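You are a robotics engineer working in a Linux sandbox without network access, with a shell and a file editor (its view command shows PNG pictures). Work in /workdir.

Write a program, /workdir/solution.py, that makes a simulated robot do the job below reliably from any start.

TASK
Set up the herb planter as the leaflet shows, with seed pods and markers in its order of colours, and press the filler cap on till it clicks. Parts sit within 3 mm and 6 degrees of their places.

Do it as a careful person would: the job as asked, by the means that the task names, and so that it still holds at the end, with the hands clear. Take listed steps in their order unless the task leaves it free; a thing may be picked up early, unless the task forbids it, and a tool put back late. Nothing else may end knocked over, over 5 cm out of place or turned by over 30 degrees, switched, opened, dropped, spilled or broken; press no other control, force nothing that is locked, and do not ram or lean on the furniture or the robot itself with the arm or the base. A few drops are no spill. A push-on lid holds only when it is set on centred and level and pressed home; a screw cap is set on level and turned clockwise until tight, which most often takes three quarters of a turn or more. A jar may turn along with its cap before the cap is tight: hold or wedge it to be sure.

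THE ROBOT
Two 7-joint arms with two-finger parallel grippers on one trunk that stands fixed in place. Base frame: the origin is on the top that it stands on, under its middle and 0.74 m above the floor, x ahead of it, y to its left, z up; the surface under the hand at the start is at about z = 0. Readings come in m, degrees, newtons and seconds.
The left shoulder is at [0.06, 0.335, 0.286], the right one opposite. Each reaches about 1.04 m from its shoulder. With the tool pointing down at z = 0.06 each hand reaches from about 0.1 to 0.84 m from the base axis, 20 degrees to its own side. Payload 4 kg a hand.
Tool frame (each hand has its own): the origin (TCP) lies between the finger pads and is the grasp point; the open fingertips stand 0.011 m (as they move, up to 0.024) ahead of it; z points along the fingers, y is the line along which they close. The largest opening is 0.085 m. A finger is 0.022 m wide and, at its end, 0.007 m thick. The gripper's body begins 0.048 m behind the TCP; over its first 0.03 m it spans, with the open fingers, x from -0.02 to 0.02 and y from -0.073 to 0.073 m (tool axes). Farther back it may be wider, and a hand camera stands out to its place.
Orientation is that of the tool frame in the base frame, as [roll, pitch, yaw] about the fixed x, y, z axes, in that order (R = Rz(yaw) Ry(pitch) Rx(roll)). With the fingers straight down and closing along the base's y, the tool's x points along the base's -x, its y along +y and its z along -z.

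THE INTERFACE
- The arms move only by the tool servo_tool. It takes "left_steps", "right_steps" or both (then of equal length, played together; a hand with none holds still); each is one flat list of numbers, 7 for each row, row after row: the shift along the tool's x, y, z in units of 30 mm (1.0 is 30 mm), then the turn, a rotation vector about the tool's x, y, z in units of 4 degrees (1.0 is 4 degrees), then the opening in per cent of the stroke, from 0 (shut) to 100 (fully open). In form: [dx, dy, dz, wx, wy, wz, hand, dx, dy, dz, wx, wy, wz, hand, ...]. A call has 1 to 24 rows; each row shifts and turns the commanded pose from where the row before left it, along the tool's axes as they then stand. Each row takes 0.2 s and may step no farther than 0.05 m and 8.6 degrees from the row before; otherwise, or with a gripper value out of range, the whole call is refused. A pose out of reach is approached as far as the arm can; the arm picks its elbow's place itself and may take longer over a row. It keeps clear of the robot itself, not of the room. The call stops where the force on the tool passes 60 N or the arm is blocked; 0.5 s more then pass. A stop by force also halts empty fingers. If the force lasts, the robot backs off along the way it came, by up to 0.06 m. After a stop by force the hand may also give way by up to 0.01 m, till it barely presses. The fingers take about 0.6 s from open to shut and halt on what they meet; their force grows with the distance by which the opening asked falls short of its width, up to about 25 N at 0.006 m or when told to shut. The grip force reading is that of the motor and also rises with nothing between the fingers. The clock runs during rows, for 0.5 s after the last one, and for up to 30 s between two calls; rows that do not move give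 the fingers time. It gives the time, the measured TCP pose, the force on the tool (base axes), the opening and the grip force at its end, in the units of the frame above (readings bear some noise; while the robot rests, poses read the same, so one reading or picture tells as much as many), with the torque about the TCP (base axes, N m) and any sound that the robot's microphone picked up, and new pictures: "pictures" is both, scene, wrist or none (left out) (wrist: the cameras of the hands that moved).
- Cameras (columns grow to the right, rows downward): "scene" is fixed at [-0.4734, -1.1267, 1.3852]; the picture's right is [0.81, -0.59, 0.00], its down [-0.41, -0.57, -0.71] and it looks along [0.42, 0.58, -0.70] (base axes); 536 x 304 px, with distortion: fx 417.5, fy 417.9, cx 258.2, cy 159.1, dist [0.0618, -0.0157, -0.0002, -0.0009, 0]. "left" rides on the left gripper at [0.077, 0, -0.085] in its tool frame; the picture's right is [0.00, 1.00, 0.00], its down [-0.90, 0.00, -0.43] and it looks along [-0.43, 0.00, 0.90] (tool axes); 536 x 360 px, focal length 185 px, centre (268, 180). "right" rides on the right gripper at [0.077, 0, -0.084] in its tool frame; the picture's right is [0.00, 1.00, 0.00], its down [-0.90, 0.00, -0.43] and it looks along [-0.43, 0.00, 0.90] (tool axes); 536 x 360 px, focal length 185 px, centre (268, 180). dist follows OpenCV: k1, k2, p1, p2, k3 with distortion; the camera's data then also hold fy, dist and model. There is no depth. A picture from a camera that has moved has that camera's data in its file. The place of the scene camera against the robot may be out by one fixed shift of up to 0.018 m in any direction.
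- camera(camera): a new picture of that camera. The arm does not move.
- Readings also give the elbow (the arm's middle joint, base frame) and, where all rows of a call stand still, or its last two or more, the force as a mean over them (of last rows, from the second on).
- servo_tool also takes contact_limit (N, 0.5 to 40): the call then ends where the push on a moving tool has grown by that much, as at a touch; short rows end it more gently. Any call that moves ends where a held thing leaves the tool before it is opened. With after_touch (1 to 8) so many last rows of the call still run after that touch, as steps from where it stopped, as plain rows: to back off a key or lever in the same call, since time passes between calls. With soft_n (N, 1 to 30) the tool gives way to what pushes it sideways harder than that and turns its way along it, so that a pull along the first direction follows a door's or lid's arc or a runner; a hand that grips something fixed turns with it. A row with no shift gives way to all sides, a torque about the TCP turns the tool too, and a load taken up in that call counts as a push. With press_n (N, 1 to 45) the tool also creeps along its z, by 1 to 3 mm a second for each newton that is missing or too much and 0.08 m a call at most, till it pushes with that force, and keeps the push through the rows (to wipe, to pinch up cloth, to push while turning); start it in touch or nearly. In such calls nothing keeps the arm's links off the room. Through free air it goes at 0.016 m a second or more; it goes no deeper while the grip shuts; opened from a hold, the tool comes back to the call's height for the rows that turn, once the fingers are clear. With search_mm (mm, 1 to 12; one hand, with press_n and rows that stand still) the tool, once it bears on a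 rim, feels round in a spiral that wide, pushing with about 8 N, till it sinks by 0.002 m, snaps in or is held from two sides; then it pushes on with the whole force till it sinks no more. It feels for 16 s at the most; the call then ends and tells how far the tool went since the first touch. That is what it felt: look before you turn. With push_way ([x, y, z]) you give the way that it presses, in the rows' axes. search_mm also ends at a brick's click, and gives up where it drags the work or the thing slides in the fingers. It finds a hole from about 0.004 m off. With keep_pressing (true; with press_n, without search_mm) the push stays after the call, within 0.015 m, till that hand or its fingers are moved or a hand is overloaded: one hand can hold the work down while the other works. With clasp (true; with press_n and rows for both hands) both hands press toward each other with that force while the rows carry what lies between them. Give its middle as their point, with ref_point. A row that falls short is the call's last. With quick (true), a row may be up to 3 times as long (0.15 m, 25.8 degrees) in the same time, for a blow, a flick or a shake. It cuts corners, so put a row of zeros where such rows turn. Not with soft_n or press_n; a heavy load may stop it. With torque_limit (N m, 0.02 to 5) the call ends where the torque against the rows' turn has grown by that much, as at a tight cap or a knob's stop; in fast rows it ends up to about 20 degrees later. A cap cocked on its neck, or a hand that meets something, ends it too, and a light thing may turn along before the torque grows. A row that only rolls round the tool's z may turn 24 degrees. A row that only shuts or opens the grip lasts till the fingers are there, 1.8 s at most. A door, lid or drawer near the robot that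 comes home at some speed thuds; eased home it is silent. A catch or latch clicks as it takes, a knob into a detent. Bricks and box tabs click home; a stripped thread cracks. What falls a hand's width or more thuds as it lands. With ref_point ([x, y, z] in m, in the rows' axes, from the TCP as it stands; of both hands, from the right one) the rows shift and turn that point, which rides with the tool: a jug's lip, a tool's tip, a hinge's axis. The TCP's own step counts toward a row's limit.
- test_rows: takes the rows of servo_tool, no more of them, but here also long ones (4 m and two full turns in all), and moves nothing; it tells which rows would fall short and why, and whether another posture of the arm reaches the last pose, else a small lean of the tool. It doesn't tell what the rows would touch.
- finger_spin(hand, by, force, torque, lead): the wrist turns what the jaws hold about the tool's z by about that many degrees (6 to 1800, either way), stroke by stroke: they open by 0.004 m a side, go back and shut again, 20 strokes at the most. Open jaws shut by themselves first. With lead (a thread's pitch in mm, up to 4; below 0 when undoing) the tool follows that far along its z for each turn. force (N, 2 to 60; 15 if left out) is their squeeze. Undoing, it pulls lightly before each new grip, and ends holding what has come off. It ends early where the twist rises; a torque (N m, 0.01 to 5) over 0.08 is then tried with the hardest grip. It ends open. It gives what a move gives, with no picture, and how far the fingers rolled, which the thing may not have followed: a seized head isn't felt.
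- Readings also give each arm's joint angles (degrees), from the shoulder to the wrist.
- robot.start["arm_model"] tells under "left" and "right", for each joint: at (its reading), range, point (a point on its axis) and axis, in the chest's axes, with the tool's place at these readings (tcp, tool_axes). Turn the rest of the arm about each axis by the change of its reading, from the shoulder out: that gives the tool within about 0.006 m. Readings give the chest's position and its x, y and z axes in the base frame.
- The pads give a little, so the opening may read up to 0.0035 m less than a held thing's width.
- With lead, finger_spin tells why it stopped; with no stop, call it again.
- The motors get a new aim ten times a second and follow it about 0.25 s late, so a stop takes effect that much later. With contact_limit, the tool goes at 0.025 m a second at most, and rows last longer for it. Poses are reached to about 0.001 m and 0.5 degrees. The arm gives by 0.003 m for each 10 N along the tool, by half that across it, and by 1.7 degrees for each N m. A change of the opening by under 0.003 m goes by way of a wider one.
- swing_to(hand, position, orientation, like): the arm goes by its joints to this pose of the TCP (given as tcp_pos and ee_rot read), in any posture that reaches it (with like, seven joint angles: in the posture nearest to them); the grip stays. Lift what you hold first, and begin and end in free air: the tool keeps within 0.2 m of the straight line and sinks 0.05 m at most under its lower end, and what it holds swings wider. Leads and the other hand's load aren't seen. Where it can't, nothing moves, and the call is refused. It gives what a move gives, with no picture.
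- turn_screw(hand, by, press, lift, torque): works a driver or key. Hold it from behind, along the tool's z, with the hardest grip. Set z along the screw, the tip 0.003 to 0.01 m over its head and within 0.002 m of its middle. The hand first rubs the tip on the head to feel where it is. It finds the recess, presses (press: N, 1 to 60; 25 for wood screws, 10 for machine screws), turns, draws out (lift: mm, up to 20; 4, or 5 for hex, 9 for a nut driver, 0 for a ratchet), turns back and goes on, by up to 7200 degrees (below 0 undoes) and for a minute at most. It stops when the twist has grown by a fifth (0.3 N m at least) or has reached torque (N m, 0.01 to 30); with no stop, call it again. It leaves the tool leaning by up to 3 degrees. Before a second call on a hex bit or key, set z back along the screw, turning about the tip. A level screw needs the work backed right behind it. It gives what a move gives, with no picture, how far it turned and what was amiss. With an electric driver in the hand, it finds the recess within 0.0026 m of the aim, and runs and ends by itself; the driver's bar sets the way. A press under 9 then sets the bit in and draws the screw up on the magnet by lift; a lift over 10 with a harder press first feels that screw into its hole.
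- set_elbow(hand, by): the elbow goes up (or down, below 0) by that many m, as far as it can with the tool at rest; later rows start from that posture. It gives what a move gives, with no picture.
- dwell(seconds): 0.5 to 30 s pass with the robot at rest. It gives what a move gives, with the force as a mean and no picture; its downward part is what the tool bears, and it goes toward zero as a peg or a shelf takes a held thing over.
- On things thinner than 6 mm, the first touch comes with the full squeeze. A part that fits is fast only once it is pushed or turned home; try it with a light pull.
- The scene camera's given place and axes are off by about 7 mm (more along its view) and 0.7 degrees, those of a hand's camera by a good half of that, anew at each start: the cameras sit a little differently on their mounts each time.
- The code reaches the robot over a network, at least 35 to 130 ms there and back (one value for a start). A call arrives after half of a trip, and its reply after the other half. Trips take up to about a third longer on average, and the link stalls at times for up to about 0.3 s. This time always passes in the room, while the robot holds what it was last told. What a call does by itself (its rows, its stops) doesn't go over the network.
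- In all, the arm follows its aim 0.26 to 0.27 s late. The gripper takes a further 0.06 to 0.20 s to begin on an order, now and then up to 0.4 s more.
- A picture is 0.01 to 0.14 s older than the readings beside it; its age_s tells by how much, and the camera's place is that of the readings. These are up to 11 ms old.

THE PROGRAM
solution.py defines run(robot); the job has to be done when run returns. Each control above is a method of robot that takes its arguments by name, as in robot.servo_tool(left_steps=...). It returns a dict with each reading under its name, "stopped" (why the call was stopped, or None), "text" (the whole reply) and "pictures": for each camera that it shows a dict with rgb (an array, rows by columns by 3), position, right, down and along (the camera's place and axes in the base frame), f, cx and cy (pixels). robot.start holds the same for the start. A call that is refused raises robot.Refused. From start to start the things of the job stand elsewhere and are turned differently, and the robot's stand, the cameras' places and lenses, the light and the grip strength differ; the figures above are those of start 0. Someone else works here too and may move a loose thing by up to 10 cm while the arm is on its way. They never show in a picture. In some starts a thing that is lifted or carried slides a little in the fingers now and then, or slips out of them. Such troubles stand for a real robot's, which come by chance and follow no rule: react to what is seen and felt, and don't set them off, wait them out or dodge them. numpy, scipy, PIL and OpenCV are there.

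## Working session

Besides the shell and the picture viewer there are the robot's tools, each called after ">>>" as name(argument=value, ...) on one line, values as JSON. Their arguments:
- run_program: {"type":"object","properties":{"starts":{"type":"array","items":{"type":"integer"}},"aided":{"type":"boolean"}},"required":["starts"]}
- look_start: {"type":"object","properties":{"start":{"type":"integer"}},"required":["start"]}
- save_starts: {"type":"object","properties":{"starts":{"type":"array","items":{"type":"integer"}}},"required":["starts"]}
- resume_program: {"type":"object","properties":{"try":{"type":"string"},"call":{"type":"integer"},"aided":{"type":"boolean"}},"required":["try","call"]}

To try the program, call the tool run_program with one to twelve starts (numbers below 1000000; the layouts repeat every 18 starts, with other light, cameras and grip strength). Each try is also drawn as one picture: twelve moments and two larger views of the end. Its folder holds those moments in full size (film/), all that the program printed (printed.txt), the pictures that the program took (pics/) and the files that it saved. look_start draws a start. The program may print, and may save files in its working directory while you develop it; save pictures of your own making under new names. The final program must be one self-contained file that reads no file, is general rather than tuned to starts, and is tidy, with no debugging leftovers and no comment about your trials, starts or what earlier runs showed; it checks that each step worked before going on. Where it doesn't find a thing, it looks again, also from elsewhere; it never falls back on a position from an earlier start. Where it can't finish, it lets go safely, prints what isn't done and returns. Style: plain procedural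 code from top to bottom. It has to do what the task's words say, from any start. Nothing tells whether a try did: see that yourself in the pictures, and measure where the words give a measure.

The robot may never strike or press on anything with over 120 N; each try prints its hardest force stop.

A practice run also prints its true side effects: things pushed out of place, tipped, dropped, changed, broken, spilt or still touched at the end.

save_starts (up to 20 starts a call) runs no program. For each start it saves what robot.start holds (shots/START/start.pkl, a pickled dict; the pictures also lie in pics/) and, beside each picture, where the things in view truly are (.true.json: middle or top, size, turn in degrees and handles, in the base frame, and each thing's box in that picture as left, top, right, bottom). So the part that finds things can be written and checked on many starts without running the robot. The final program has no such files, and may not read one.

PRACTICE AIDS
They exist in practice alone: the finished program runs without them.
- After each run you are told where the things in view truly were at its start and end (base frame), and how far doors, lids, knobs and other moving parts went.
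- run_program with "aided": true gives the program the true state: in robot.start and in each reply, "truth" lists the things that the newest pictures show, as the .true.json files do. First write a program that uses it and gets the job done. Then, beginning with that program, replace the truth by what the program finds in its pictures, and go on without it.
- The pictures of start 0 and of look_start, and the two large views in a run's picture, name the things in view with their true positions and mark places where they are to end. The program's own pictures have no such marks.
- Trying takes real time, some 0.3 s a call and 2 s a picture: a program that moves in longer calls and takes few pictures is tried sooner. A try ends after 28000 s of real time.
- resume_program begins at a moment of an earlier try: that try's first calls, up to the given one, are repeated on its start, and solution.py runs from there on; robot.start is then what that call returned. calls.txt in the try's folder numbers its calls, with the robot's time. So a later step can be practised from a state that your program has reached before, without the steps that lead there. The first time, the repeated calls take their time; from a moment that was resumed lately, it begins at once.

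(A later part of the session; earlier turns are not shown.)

>>> run_program(starts=[33,36,38,39,40,42,43,45,46,47,48,50], aided=true)

```text
start 33: the program ran to its end; ended at 1821 s after 975 calls; force stops 0; side effects: none; picture: runs/019_start33/film.png
truly, at the start (base frame, m): planter deck middle [0.285, 0.139, 0.025], turned -7.0 degrees; pod cup middle [0.128, -0.064, 0.03], turned -131.0 degrees; basil seed pod middle [0.144, -0.581, 0.034], turned -159.0 degrees; sprouting dome middle [0.513, -0.44, 0.02], turned 78.0 degrees; basil marker middle [0.262, 0.239, 0.03], turned -97.0 degrees; pod cup middle [0.442, -0.036, 0.03], turned 69.0 degrees; chive seed pod middle [0.151, -0.188, 0.034], turned -33.0 degrees; sprouting dome middle [0.157, -0.364, 0.026], turned 79.0 degrees; chive marker middle [0.401, 0.222, 0.03], turned -97.0 degrees; pod cup middle [0.256, -0.461, 0.038], turned -38.0 degrees; dill seed pod middle [0.271, -0.53, 0.042], turned -100.0 degrees; sprouting dome middle [0.388, -0.574, 0.024], turned -36.0 degrees; dill marker middle [0.193, 0.248, 0.03], turned -97.0 degrees; pod cup middle [0.209, -0.267, 0.03], turned -98.0 degrees; thyme seed pod middle [0.427, -0.194, 0.034], turned 158.0 degrees; sprouting dome middle [0.426, -0.471, 0.028], turned -166.0 degrees
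truly, at the end (base frame, m): planter deck middle [0.316, -0.123, 0.077], turned -90.0 degrees; pod cup middle [0.32, -0.014, 0.049], turned -71.0 degrees; basil seed pod middle [0.32, -0.014, 0.056], turned 106.0 degrees; sprouting dome middle [0.32, -0.015, 0.088], turned -164.0 degrees; basil marker middle [0.276, -0.014, 0.087], turned -90.0 degrees; pod cup middle [0.319, -0.08, 0.049], turned 174.0 degrees; chive seed pod middle [0.32, -0.079, 0.056], turned -17.0 degrees; sprouting dome middle [0.32, -0.164, 0.088], turned 33.0 degrees; chive marker middle [0.276, -0.08, 0.087], turned -89.0 degrees; pod cup middle [0.32, -0.231, 0.049], turned 37.0 degrees; dill seed pod middle [0.321, -0.165, 0.056], turned 51.0 degrees; sprouting dome middle [0.32, -0.079, 0.088], turned -111.0 degrees; dill marker middle [0.276, -0.165, 0.087], turned -90.0 degrees; pod cup middle [0.32, -0.165, 0.049], turned -167.0 degrees; thyme seed pod middle [0.32, -0.231, 0.056], turned 113.0 degrees; sprouting dome middle [0.32, -0.231, 0.088], turned -121.0 degrees

start 36: the program ran to its end; ended at 2688 s after 914 calls; force stops 0; side effects: none; picture: runs/019_start36/film.png
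truly, at the start (base frame, m): planter deck middle [0.302, 0.226, 0.025], turned -1.0 degrees; pod cup middle [0.108, -0.499, 0.03], turned 29.0 degrees; basil seed pod middle [0.333, -0.338, 0.042], turned 68.0 degrees; sprouting dome middle [0.241, -0.445, 0.028], turned -80.0 degrees; basil marker middle [0.269, 0.323, 0.03], turned -91.0 degrees; chive seed pod middle [0.281, -0.21, 0.042], turned 79.0 degrees; sprouting dome middle [0.545, -0.317, 0.02], turned -100.0 degrees; chive marker middle [0.409, 0.32, 0.03], turned -91.0 degrees; pod cup middle [0.149, 0.023, 0.03], turned -122.0 degrees; dill seed pod middle [0.162, -0.141, 0.034], turned 136.0 degrees; sprouting dome middle [0.504, -0.511, 0.02], turned -29.0 degrees; dill marker middle [0.199, 0.324, 0.03], turned -91.0 degrees; pod cup middle [0.327, -0.27, 0.038], turned -96.0 degrees; thyme seed pod middle [0.432, -0.135, 0.034], turned -42.0 degrees; sprouting dome middle [0.405, -0.265, 0.028], turned -116.0 degrees; thyme marker middle [0.339, 0.321, 0.03], turned -91.0 degrees
truly, at the end (base frame, m): planter deck middle [0.317, -0.022, 0.077], turned -90.0 degrees; pod cup middle [0.468, 0.469, 0.02], turned 126.0 degrees; basil seed pod middle [0.333, -0.338, 0.042], turned 68.0 degrees; sprouting dome middle [0.241, -0.445, 0.028], turned -80.0 degrees; basil marker middle [0.269, 0.323, 0.03], turned -91.0 degrees; pod cup middle [0.321, 0.02, 0.049], turned 37.0 degrees; chive seed pod middle [0.281, -0.21, 0.042], turned 79.0 degrees; sprouting dome middle [0.545, -0.317, 0.02], turned -100.0 degrees; chive marker middle [0.409, 0.32, 0.03], turned -91.0 degrees; pod cup middle [0.321, 0.086, 0.049], turned 102.0 degrees; dill seed pod middle [0.162, -0.141, 0.034], turned 136.0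 degrees; sprouting dome middle [0.504, -0.511, 0.02], turned -29.0 degrees; dill marker middle [0.199, 0.324, 0.03], turned -91.0 degrees; pod cup middle [0.321, -0.064, 0.049], turned -112.0 degrees; thyme seed pod middle [0.458, -0.091, 0.016], turned -28.0 degrees; sprouting dome middle [0.405, -0.265, 0.028], turned -115.0 degrees

start 38: the program ran to its end; ended at 1460 s after 792 calls; force stops 0; side effects: none; picture: runs/019_start38/film.png
truly, at the start (base frame, m): planter deck middle [0.343, 0.084, 0.025], turned -3.0 degrees; pod cup middle [0.19, -0.345, 0.03], turned 158.0 degrees; basil seed pod middle [0.468, -0.209, 0.034], turned -150.0 degrees; sprouting dome middle [0.426, -0.379, 0.028], turned 22.0 degrees; basil marker middle [0.314, 0.182, 0.03], turned -93.0 degrees; pod cup middle [0.246, -0.136, 0.03], turned 40.0 degrees; chive seed pod middle [0.168, -0.224, 0.034], turned -159.0 degrees; sprouting dome middle [0.405, -0.477, 0.028], turned -165.0 degrees; chive marker middle [0.454, 0.174, 0.03], turned -93.0 degrees; pod cup middle [0.1, -0.44, 0.03], turned 89.0 degrees; dill seed pod middle [0.572, -0.456, 0.034], turned -94.0 degrees; sprouting dome middle [0.36, -0.615, 0.025], turned 62.0 degrees; dill marker middle [0.244, 0.186, 0.03], turned -93.0 degrees; pod cup middle [0.488, -0.285, 0.03], turned 101.0 degrees; thyme seed pod middle [0.151, -0.526, 0.034], turned -1.0 degrees; sprouting dome middle [0.538, -0.587, 0.024], turned 162.0 degrees
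truly, at the end (base frame, m): planter deck middle [0.366, -0.173, 0.077], turned -90.0 degrees; pod cup middle [0.37, -0.215, 0.049], turned 114.0 degrees; basil seed pod middle [0.37, -0.064, 0.056], turned -75.0 degrees; sprouting dome middle [0.369, -0.215, 0.088], turned 156.0 degrees; basil marker middle [0.326, -0.065, 0.087], turned -90.0 degrees; pod cup middle [0.37, -0.065, 0.049], turned 70.0 degrees; chive seed pod middle [0.371, -0.131, 0.056], turned -170.0 degrees; sprouting dome middle [0.37, -0.131, 0.088], turned -46.0 degrees; chive marker middle [0.326, -0.131, 0.087], turned -90.0 degrees; pod cup middle [0.37, -0.281, 0.049], turned 89.0 degrees; dill seed pod middle [0.37, -0.214, 0.056], turned 41.0 degrees; sprouting dome middle [0.37, -0.281, 0.088], turned 168.0 degrees; dill marker middle [0.327, -0.215, 0.087], turned -90.0 degrees; pod cup middle [0.371, -0.131, 0.049], turned 117.0 degrees; thyme seed pod middle [0.371, -0.281, 0.056], turned -165.0 degrees; sprouting dome middle [0.37, -0.065, 0.088], turned 133.0 degrees

start 39: the program ran to its end; ended at 2134 s after 1038 calls; force stops 0; side effects: none; picture: runs/019_start39/film.png
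truly, at the start (base frame, m): planter deck middle [0.213, 0.067, 0.024], turned -1.0 degrees; pod cup middle [0.225, -0.442, 0.038], turned -161.0 degrees; basil seed pod middle [0.384, -0.363, 0.042], turned 99.0 degrees; sprouting dome middle [0.185, -0.304, 0.02], turned 105.0 degrees; basil marker middle [0.332, 0.171, 0.03], turned -90.0 degrees; pod cup middle [0.431, -0.669, 0.03], turned 158.0 degrees; chive seed pod middle [0.254, -0.159, 0.034], turned -40.0 degrees; sprouting dome middle [0.283, -0.719, 0.02], turned -78.0 degrees; chive marker middle [0.472, 0.171, 0.03], turned -90.0 degrees; pod cup middle [0.487, -0.288, 0.03], turned 170.0 degrees; dill seed pod middle [0.135, -0.454, 0.034], turned 87.0 degrees; sprouting dome middle [0.308, -0.419, 0.028], turned -12.0 degrees; dill marker middle [0.262, 0.171, 0.03], turned -90.0 degrees; pod cup middle [0.632, -0.442, 0.03], turned -171.0 degrees; thyme seed pod middle [0.394, -0.533, 0.042], turned -100.0 degrees; sprouting dome middle [0.588, -0.626, 0.02], turned 179.0 degrees
truly, at the end (base frame, m): planter deck middle [0.367, -0.172, 0.077], turned -90.0 degrees; pod cup middle [0.371, -0.213, 0.049], turned 152.0 degrees; basil seed pod middle [0.372, -0.064, 0.056], turned 39.0 degrees; sprouting dome middle [0.372, -0.129, 0.088], turned 90.0 degrees; basil marker middle [0.328, -0.064, 0.087], turned -91.0 degrees; pod cup middle [0.373, -0.064, 0.049], turned 174.0 degrees; chive seed pod middle [0.372, -0.129, 0.056], turned -85.0 degrees; sprouting dome middle [0.372, -0.065, 0.088], turned -93.0 degrees; chive marker middle [0.328, -0.129, 0.087], turned -90.0 degrees; pod cup middle [0.372, -0.13, 0.049], turned -159.0 degrees; dill seed pod middle [0.371, -0.213, 0.056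], turned 33.0 degrees; sprouting dome middle [0.37, -0.213, 0.088], turned 137.0 degrees; dill marker middle [0.327, -0.215, 0.087], turned -90.0 degrees; pod cup middle [0.371, -0.28, 0.049], turned 90.0 degrees; thyme seed pod middle [0.37, -0.281, 0.056], turned 7.0 degrees; sprouting dome middle [0.37, -0.28, 0.088], turned 14.0 degrees

start 40: the program ran to its end; ended at 1629 s after 864 calls; force stops 0; side effects: none; picture: runs/019_start40/film.png
truly, at the start (base frame, m): planter deck middle [0.33, 0.094, 0.025], turned -4.0 degrees; pod cup middle [0.226, -0.283, 0.03], turned -56.0 degrees; basil seed pod middle [0.466, -0.49, 0.042], turned -173.0 degrees; sprouting dome middle [0.223, -0.685, 0.02], turned -178.0 degrees; basil marker middle [0.301, 0.192, 0.03], turned -94.0 degrees; pod cup middle [0.475, -0.218, 0.03], turned -4.0 degrees; chive seed pod middle [0.482, -0.547, 0.042], turned -88.0 degrees; sprouting dome middle [0.393, -0.402, 0.028], turned -106.0 degrees; chive marker middle [0.441, 0.182, 0.03], turned -94.0 degrees; pod cup middle [0.315, -0.371, 0.038], turned 20.0 degrees; dill seed pod middle [0.601, -0.461, 0.034], turned -117.0 degrees; dill marker middle [0.231, 0.196, 0.03], turned -94.0 degrees; pod cup middle [0.197, -0.195, 0.03], turned -113.0 degrees; thyme seed pod middle [0.26, -0.457, 0.042], turned -68.0 degrees; sprouting dome middle [0.583, -0.557, 0.02], turned -137.0 degrees; thyme marker middle [0.371, 0.187, 0.03], turned -94.0 degrees
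truly, at the end (base frame, m): planter deck middle [0.367, -0.173, 0.077], turned -90.0 degrees; pod cup middle [0.371, -0.215, 0.049], turned 2.0 degrees; basil seed pod middle [0.371, -0.064, 0.056], turned 7.0 degrees; sprouting dome middle [0.371, -0.13, 0.088], turned 11.0 degrees; basil marker middle [0.327, -0.065, 0.087], turned -90.0 degrees; pod cup middle [0.37, -0.129, 0.049], turned 101.0 degrees; chive seed pod middle [0.37, -0.13, 0.056], turned -41.0 degrees; sprouting dome middle [0.372, -0.214, 0.088], turned -90.0 degrees; chive marker middle [0.327, -0.13, 0.087], turned -89.0 degrees; pod cup middle [0.371, -0.28, 0.049], turned 50.0 degrees; dill seed pod middle [0.371, -0.215, 0.056], turned -177.0 degrees; sprouting dome middle [0.37, -0.281, 0.088], turned -162.0 degrees; dill marker middle [0.327, -0.215, 0.087], turned -89.0 degrees; pod cup middle [0.371, -0.064, 0.049], turned 157.0 degrees; thyme seed pod middle [0.372, -0.28, 0.056], turned -54.0 degrees; sprouting dome middle [0.371, -0.064, 0.088], turned 29.0 degrees

start 42: the program ran to its end; ended at 1496 s after 827 calls; force stops 0; side effects: none; picture: runs/019_start42/film.png
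truly, at the start (base frame, m): planter deck middle [0.354, 0.073, 0.025], turned -1.0 degrees; pod cup middle [0.248, -0.174, 0.03], turned 134.0 degrees; basil seed pod middle [0.192, -0.268, 0.034], turned -90.0 degrees; sprouting dome middle [0.325, -0.621, 0.024], turned -145.0 degrees; basil marker middle [0.321, 0.169, 0.03], turned -91.0 degrees; pod cup middle [0.26, -0.37, 0.038], turned 93.0 degrees; chive seed pod middle [0.486, -0.537, 0.042], turned -169.0 degrees; sprouting dome middle [0.422, -0.661, 0.02], turned -31.0 degrees; chive marker middle [0.461, 0.167, 0.03], turned -91.0 degrees; pod cup middle [0.451, -0.405, 0.038], turned 65.0 degrees; dill seed pod middle [0.378, -0.549, 0.042], turned 6.0 degrees; sprouting dome middle [0.411, -0.484, 0.028], turned -172.0 degrees; dill marker middle [0.251, 0.171, 0.03], turned -91.0 degrees; pod cup middle [0.483, -0.283, 0.03], turned -43.0 degrees; thyme seed pod middle [0.169, -0.403, 0.034], turned 62.0 degrees; sprouting dome middle [0.609, -0.438, 0.02], turned -162.0 degrees
truly, at the end (base frame, m): planter deck middle [0.367, -0.173, 0.077], turned -90.0 degrees; pod cup middle [0.37, -0.13, 0.049], turned -150.0 degrees; basil seed pod middle [0.371, -0.064, 0.056], turned -179.0 degrees; sprouting dome middle [0.37, -0.13, 0.088], turned -8.0 degrees; basil marker middle [0.327, -0.064, 0.087], turned -90.0 degrees; pod cup middle [0.37, -0.281, 0.049], turned 109.0 degrees; chive seed pod middle [0.371, -0.131, 0.056], turned 136.0 degrees; sprouting dome middle [0.37, -0.065, 0.088], turned -17.0 degrees; chive marker middle [0.326, -0.13, 0.087], turned -90.0 degrees; dill seed pod middle [0.371, -0.215, 0.056], turned 123.0 degrees; sprouting dome middle [0.371, -0.215, 0.088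], turned -36.0 degrees; dill marker middle [0.326, -0.214, 0.087], turned -90.0 degrees; pod cup middle [0.371, -0.215, 0.049], turned 150.0 degrees; thyme seed pod middle [0.37, -0.281, 0.056], turned -162.0 degrees; sprouting dome middle [0.37, -0.281, 0.088], turned 123.0 degrees; thyme marker middle [0.327, -0.281, 0.087], turned -91.0 degrees

start 43: the program ran to its end; ended at 1461 s after 729 calls; force stops 0; side effects: none; picture: runs/019_start43/film.png
truly, at the start (base frame, m): planter deck middle [0.357, 0.082, 0.025], turned 5.0 degrees; pod cup middle [0.256, -0.538, 0.038], turned 114.0 degrees; basil seed pod middle [0.23, -0.226, 0.034], turned 136.0 degrees; sprouting dome middle [0.665, -0.65, 0.02], turned -84.0 degrees; basil marker middle [0.313, 0.175, 0.03], turned -85.0 degrees; pod cup middle [0.353, -0.36, 0.038], turned -86.0 degrees; sprouting dome middle [0.38, -0.711, 0.02], turned 137.0 degrees; chive marker middle [0.453, 0.187, 0.03], turned -85.0 degrees; pod cup middle [0.206, -0.079, 0.03], turned -157.0 degrees; dill seed pod middle [0.384, -0.481, 0.042], turned 135.0 degrees; sprouting dome middle [0.202, -0.676, 0.02], turned -126.0 degrees; dill marker middle [0.244, 0.169, 0.03], turned -85.0 degrees; pod cup middle [0.481, -0.269, 0.03], turned 5.0 degrees; thyme seed pod middle [0.232, -0.417, 0.042], turned -49.0 degrees; sprouting dome middle [0.468, -0.471, 0.028], turned -139.0 degrees; thyme marker middle [0.383, 0.181, 0.03], turned -85.0 degrees
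truly, at the end (base frame, m): planter deck middle [0.368, -0.172, 0.077], turned -90.0 degrees; pod cup middle [0.373, -0.279, 0.049], turned -171.0 degrees; basil seed pod middle [0.371, -0.064, 0.056], turned 76.0 degrees; sprouting dome middle [0.665, -0.65, 0.02], turned -84.0 degrees; basil marker middle [0.328, -0.063, 0.087], turned -90.0 degrees; pod cup middle [0.372, -0.213, 0.049], turned -70.0 degrees; chive seed pod middle [0.372, -0.131, 0.056], turned -148.0 degrees; sprouting dome middle [0.38, -0.711, 0.02], turned 137.0 degrees; chive marker middle [0.328, -0.129, 0.087], turned -90.0 degrees; pod cup middle [0.371, -0.064, 0.049], turned -172.0 degrees; dill seed pod middle [0.373, -0.212, 0.056], turned 164.0 degrees; sprouting dome middle [0.202, -0.676, 0.02], turned -126.0 degrees; dill marker middle [0.333, -0.173, 0.067], turned -1.0 degrees; pod cup middle [0.372, -0.13, 0.049], turned 64.0 degrees; thyme seed pod middle [0.373, -0.279, 0.056], turned 41.0 degrees; sprouting dome middle [0.468, -0.471, 0.028], turned -139.0 degrees

start 45: the program ran to its end; ended at 2509 s after 1082 calls; force stops 0; side effects: none; picture: runs/019_start45/film.png
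truly, at the start (base frame, m): planter deck middle [0.367, 0.125, 0.025], turned 0.0 degrees; pod cup middle [0.311, -0.309, 0.038], turned -99.0 degrees; basil seed pod middle [0.681, -0.467, 0.034], turned -174.0 degrees; sprouting dome middle [0.224, -0.222, 0.02], turned -143.0 degrees; basil marker middle [0.332, 0.221, 0.03], turned -90.0 degrees; pod cup middle [0.501, -0.587, 0.02], turned -175.0 degrees; chive seed pod middle [0.475, -0.169, 0.034], turned 21.0 degrees; sprouting dome middle [0.663, -0.383, 0.02], turned 20.0 degrees; chive marker middle [0.472, 0.221, 0.03], turned -90.0 degrees; pod cup middle [0.187, -0.085, 0.03], turned 111.0 degrees; dill seed pod middle [0.42, -0.6, 0.034], turned -5.0 degrees; sprouting dome middle [0.268, -0.612, 0.02], turned 23.0 degrees; dill marker middle [0.262, 0.221, 0.03], turned -90.0 degrees; pod cup middle [0.404, -0.476, 0.038], turned -160.0 degrees; thyme seed pod middle [0.166, -0.34, 0.034], turned -47.0 degrees; sprouting dome middle [0.167, -0.612, 0.02], turned 86.0 degrees
truly, at the end (base frame, m): planter deck middle [0.368, -0.122, 0.077], turned -90.0 degrees; pod cup middle [0.372, -0.23, 0.049], turned -85.0 degrees; basil seed pod middle [0.371, -0.013, 0.056], turned 133.0 degrees; sprouting dome middle [0.224, -0.222, 0.02], turned -143.0 degrees; basil marker middle [0.424, 0.146, 0.01], turned 153.0 degrees; pod cup middle [0.372, -0.163, 0.049], turned 31.0 degrees; chive seed pod middle [0.371, -0.08, 0.056], turned 23.0 degrees; sprouting dome middle [0.663, -0.383, 0.02], turned 20.0 degrees; chive marker middle [0.327, -0.08, 0.087], turned -90.0 degrees; pod cup middle [0.372, -0.014, 0.049], turned 141.0 degrees; dill seed pod middle [0.372, -0.164, 0.056], turned -26.0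 degrees; sprouting dome middle [0.268, -0.612, 0.02], turned 23.0 degrees; dill marker middle [0.336, -0.016, 0.079], turned -6.0 degrees; pod cup middle [0.371, -0.079, 0.049], turned -49.0 degrees; thyme seed pod middle [0.372, -0.23, 0.056], turned -137.0 degrees; sprouting dome middle [0.167, -0.612, 0.02], turned 86.0 degrees

start 46: the program ran to its end; ended at 2162 s after 1095 calls; force stops 0; side effects: none; picture: runs/019_start46/film.png
truly, at the start (base frame, m): planter deck middle [0.33, 0.451, 0.025], turned -177.0 degrees; pod cup middle [0.171, 0.035, 0.02], turned 129.0 degrees; basil seed pod middle [0.183, 0.197, 0.034], turned 159.0 degrees; sprouting dome middle [0.236, -0.215, 0.025], turned 73.0 degrees; basil marker middle [0.332, 0.571, 0.03], turned -90.0 degrees; pod cup middle [0.624, -0.038, 0.03], turned 103.0 degrees; chive seed pod middle [0.221, -0.049, 0.042], turned -81.0 degrees; sprouting dome middle [0.476, -0.182, 0.028], turned -106.0 degrees; chive marker middle [0.472, 0.571, 0.03], turned -90.0 degrees; pod cup middle [0.332, 0.041, 0.038], turned -13.0 degrees; dill seed pod middle [0.353, -0.074, 0.042], turned -112.0 degrees; sprouting dome middle [0.486, 0.092, 0.02], turned 167.0 degrees; dill marker middle [0.262, 0.571, 0.03], turned -90.0 degrees; pod cup middle [0.107, -0.008, 0.03], turned 36.0 degrees; thyme seed pod middle [0.215, 0.127, 0.034], turned 28.0 degrees; sprouting dome middle [0.439, -0.285, 0.02], turned 67.0 degrees
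truly, at the end (base frame, m): planter deck middle [0.367, 0.227, 0.077], turned -90.0 degrees; pod cup middle [0.369, 0.336, 0.049], turned -44.0 degrees; basil seed pod middle [0.369, 0.337, 0.056], turned 70.0 degrees; sprouting dome middle [0.37, 0.336, 0.088], turned -95.0 degrees; basil marker middle [0.326, 0.335, 0.087], turned -90.0 degrees; pod cup middle [0.37, 0.269, 0.049], turned 45.0 degrees; chive seed pod middle [0.37, 0.268, 0.056], turned 100.0 degrees; sprouting dome middle [0.371, 0.185, 0.088], turned 74.0 degrees; chive marker middle [0.327, 0.269, 0.087], turned -90.0 degrees; pod cup middle [0.372, 0.12, 0.049], turned 63.0 degrees; dill seed pod middle [0.371, 0.186, 0.056], turned 71.0 degrees; sprouting dome middle [0.372, 0.12, 0.088], turned 2.0 degrees; dill marker middle [0.327, 0.184, 0.087], turned -90.0 degrees; pod cup middle [0.371, 0.186, 0.049], turned -37.0 degrees; thyme seed pod middle [0.372, 0.12, 0.056], turned -31.0 degrees; sprouting dome middle [0.371, 0.269, 0.088], turned -23.0 degrees

start 47: the program ran to its end; ended at 1704 s after 921 calls; force stops 0; side effects: none; picture: runs/019_start47/film.png
truly, at the start (base frame, m): planter deck middle [0.367, 0.075, 0.025], turned 0.0 degrees; pod cup middle [0.162, -0.148, 0.03], turned 133.0 degrees; basil seed pod middle [0.381, -0.728, 0.034], turned -164.0 degrees; sprouting dome middle [0.609, -0.56, 0.02], turned -172.0 degrees; basil marker middle [0.332, 0.171, 0.03], turned -90.0 degrees; pod cup middle [0.117, -0.432, 0.03], turned 53.0 degrees; chive seed pod middle [0.497, -0.54, 0.042], turned -73.0 degrees; sprouting dome middle [0.34, -0.511, 0.028], turned -45.0 degrees; chive marker middle [0.472, 0.171, 0.03], turned -90.0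 degrees; pod cup middle [0.458, -0.401, 0.038], turned 169.0 degrees; dill seed pod middle [0.442, -0.69, 0.034], turned -66.0 degrees; sprouting dome middle [0.494, -0.473, 0.028], turned 169.0 degrees; dill marker middle [0.262, 0.171, 0.03], turned -90.0 degrees; pod cup middle [0.486, -0.249, 0.03], turned -134.0 degrees; thyme seed pod middle [0.229, -0.291, 0.034], turned 32.0 degrees; sprouting dome middle [0.595, -0.444, 0.02], turned 12.0 degrees
truly, at the end (base frame, m): planter deck middle [0.366, -0.172, 0.077], turned -90.0 degrees; pod cup middle [0.37, -0.214, 0.049], turned 118.0 degrees; basil seed pod middle [0.369, -0.065, 0.056], turned 151.0 degrees; sprouting dome middle [0.37, -0.064, 0.088], turned -141.0 degrees; basil marker middle [0.326, -0.065, 0.087], turned -90.0 degrees; pod cup middle [0.37, -0.28, 0.049], turned -173.0 degrees; chive seed pod middle [0.37, -0.131, 0.056], turned -108.0 degrees; sprouting dome middle [0.37, -0.131, 0.088], turned -105.0 degrees; chive marker middle [0.326, -0.13, 0.087], turned -90.0 degrees; pod cup middle [0.369, -0.065, 0.049], turned -85.0 degrees; dill seed pod middle [0.371, -0.215, 0.056], turned -27.0 degrees; sprouting dome middle [0.371, -0.214, 0.088], turned -131.0 degrees; dill marker middle [0.326, -0.214, 0.087], turned -90.0 degrees; pod cup middle [0.37, -0.13, 0.049], turned -87.0 degrees; thyme seed pod middle [0.37, -0.279, 0.056], turned 47.0 degrees; sprouting dome middle [0.37, -0.28, 0.088], turned 131.0 degrees

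start 48: the program ran to its end; ended at 1707 s after 816 calls; force stops 0; side effects: none; picture: runs/019_start48/film.png
truly, at the start (base frame, m): planter deck middle [0.367, 0.075, 0.025], turned 0.0 degrees; pod cup middle [0.183, -0.242, 0.03], turned -44.0 degrees; basil seed pod middle [0.259, -0.301, 0.034], turned 101.0 degrees; sprouting dome middle [0.238, -0.392, 0.028], turned 131.0 degrees; basil marker middle [0.332, 0.171, 0.03], turned -90.0 degrees; pod cup middle [0.446, -0.404, 0.038], turned 13.0 degrees; chive seed pod middle [0.172, -0.52, 0.016], turned 91.0 degrees; sprouting dome middle [0.337, -0.653, 0.02], turned -89.0 degrees; chive marker middle [0.472, 0.171, 0.03], turned -90.0 degrees; pod cup middle [0.363, -0.521, 0.038], turned 160.0 degrees; dill seed pod middle [0.559, -0.434, 0.016], turned 89.0 degrees; sprouting dome middle [0.475, -0.568, 0.028], turned 102.0 degrees; dill marker middle [0.262, 0.171, 0.03], turned -90.0 degrees; pod cup middle [0.645, -0.54, 0.03], turned -163.0 degrees; thyme seed pod middle [0.594, -0.466, 0.034], turned 106.0 degrees; sprouting dome middle [0.214, -0.647, 0.02], turned -11.0 degrees
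truly, at the end (base frame, m): planter deck middle [0.362, -0.168, 0.077], turned -89.0 degrees; pod cup middle [0.367, -0.211, 0.049], turned 30.0 degrees; basil seed pod middle [0.366, -0.061, 0.056], turned 74.0 degrees; sprouting dome middle [0.238, -0.392, 0.028], turned 131.0 degrees; basil marker middle [0.319, -0.059, 0.087], turned -90.0 degrees; pod cup middle [0.365, -0.061, 0.049], turned 60.0 degrees; chive seed pod middle [0.365, -0.125, 0.056], turned 43.0 degrees; sprouting dome middle [0.337, -0.653, 0.02], turned -89.0 degrees; chive marker middle [0.327, -0.089, 0.067], turned -14.0 degrees; pod cup middle [0.365, -0.125, 0.049], turned 13.0 degrees; dill seed pod middle [0.367, -0.211, 0.056], turned -90.0 degrees; sprouting dome middle [0.475, -0.568, 0.028], turned 102.0 degrees; dill marker middle [0.323, -0.211, 0.087], turned -89.0 degrees; pod cup middle [0.369, -0.275, 0.049], turned 123.0 degrees; thyme seed pod middle [0.37, -0.275, 0.056], turned 49.0 degrees; sprouting dome middle [0.214, -0.647, 0.02], turned -11.0 degrees

start 50: the program ran to its end; ended at 1776 s after 913 calls; force stops 0; side effects: none; picture: runs/019_start50/film.png
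truly, at the start (base frame, m): planter deck middle [0.365, 0.308, 0.025], turned 1.0 degrees; pod cup middle [0.277, -0.446, 0.03], turned 110.0 degrees; basil seed pod middle [0.081, -0.156, 0.034], turned -112.0 degrees; sprouting dome middle [0.21, -0.334, 0.026], turned 149.0 degrees; basil marker middle [0.329, 0.404, 0.03], turned -89.0 degrees; pod cup middle [0.148, 0.022, 0.03], turned 50.0 degrees; chive seed pod middle [0.427, -0.457, 0.034], turned 125.0 degrees; sprouting dome middle [0.573, -0.489, 0.02], turned 137.0 degrees; chive marker middle [0.469, 0.405, 0.03], turned -89.0 degrees; pod cup middle [0.622, -0.257, 0.03], turned 67.0 degrees; dill seed pod middle [0.079, -0.241, 0.034], turned -103.0 degrees; sprouting dome middle [0.241, -0.152, 0.028], turned 93.0 degrees; dill marker middle [0.259, 0.403, 0.03], turned -89.0 degrees; pod cup middle [0.24, 0.018, 0.03], turned -12.0 degrees; thyme seed pod middle [0.242, -0.058, 0.034], turned 3.0 degrees; sprouting dome middle [0.546, -0.345, 0.024], turned 130.0 degrees
truly, at the end (base frame, m): planter deck middle [0.367, 0.028, 0.077], turned -90.0 degrees; pod cup middle [0.371, -0.014, 0.049], turned -137.0 degrees; basil seed pod middle [0.373, 0.135, 0.056], turned -7.0 degrees; sprouting dome middle [0.37, -0.014, 0.088], turned 105.0 degrees; basil marker middle [0.328, 0.135, 0.087], turned -90.0 degrees; pod cup middle [0.371, 0.07, 0.049], turned 141.0 degrees; chive seed pod middle [0.371, 0.07, 0.056], turned -174.0 degrees; sprouting dome middle [0.372, 0.136, 0.088], turned 106.0 degrees; chive marker middle [0.328, 0.069, 0.087], turned -90.0 degrees; pod cup middle [0.37, -0.08, 0.049], turned 17.0 degrees; dill seed pod middle [0.37, -0.014, 0.056], turned -57.0 degrees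; sprouting dome middle [0.37, -0.08, 0.088], turned 77.0 degrees; dill marker middle [0.327, -0.015, 0.087], turned -89.0 degrees; pod cup middle [0.372, 0.135, 0.049], turned -73.0 degrees; thyme seed pod middle [0.37, -0.08, 0.056], turned 78.0 degrees; sprouting dome middle [0.372, 0.07, 0.088], turned 176.0 degrees
```

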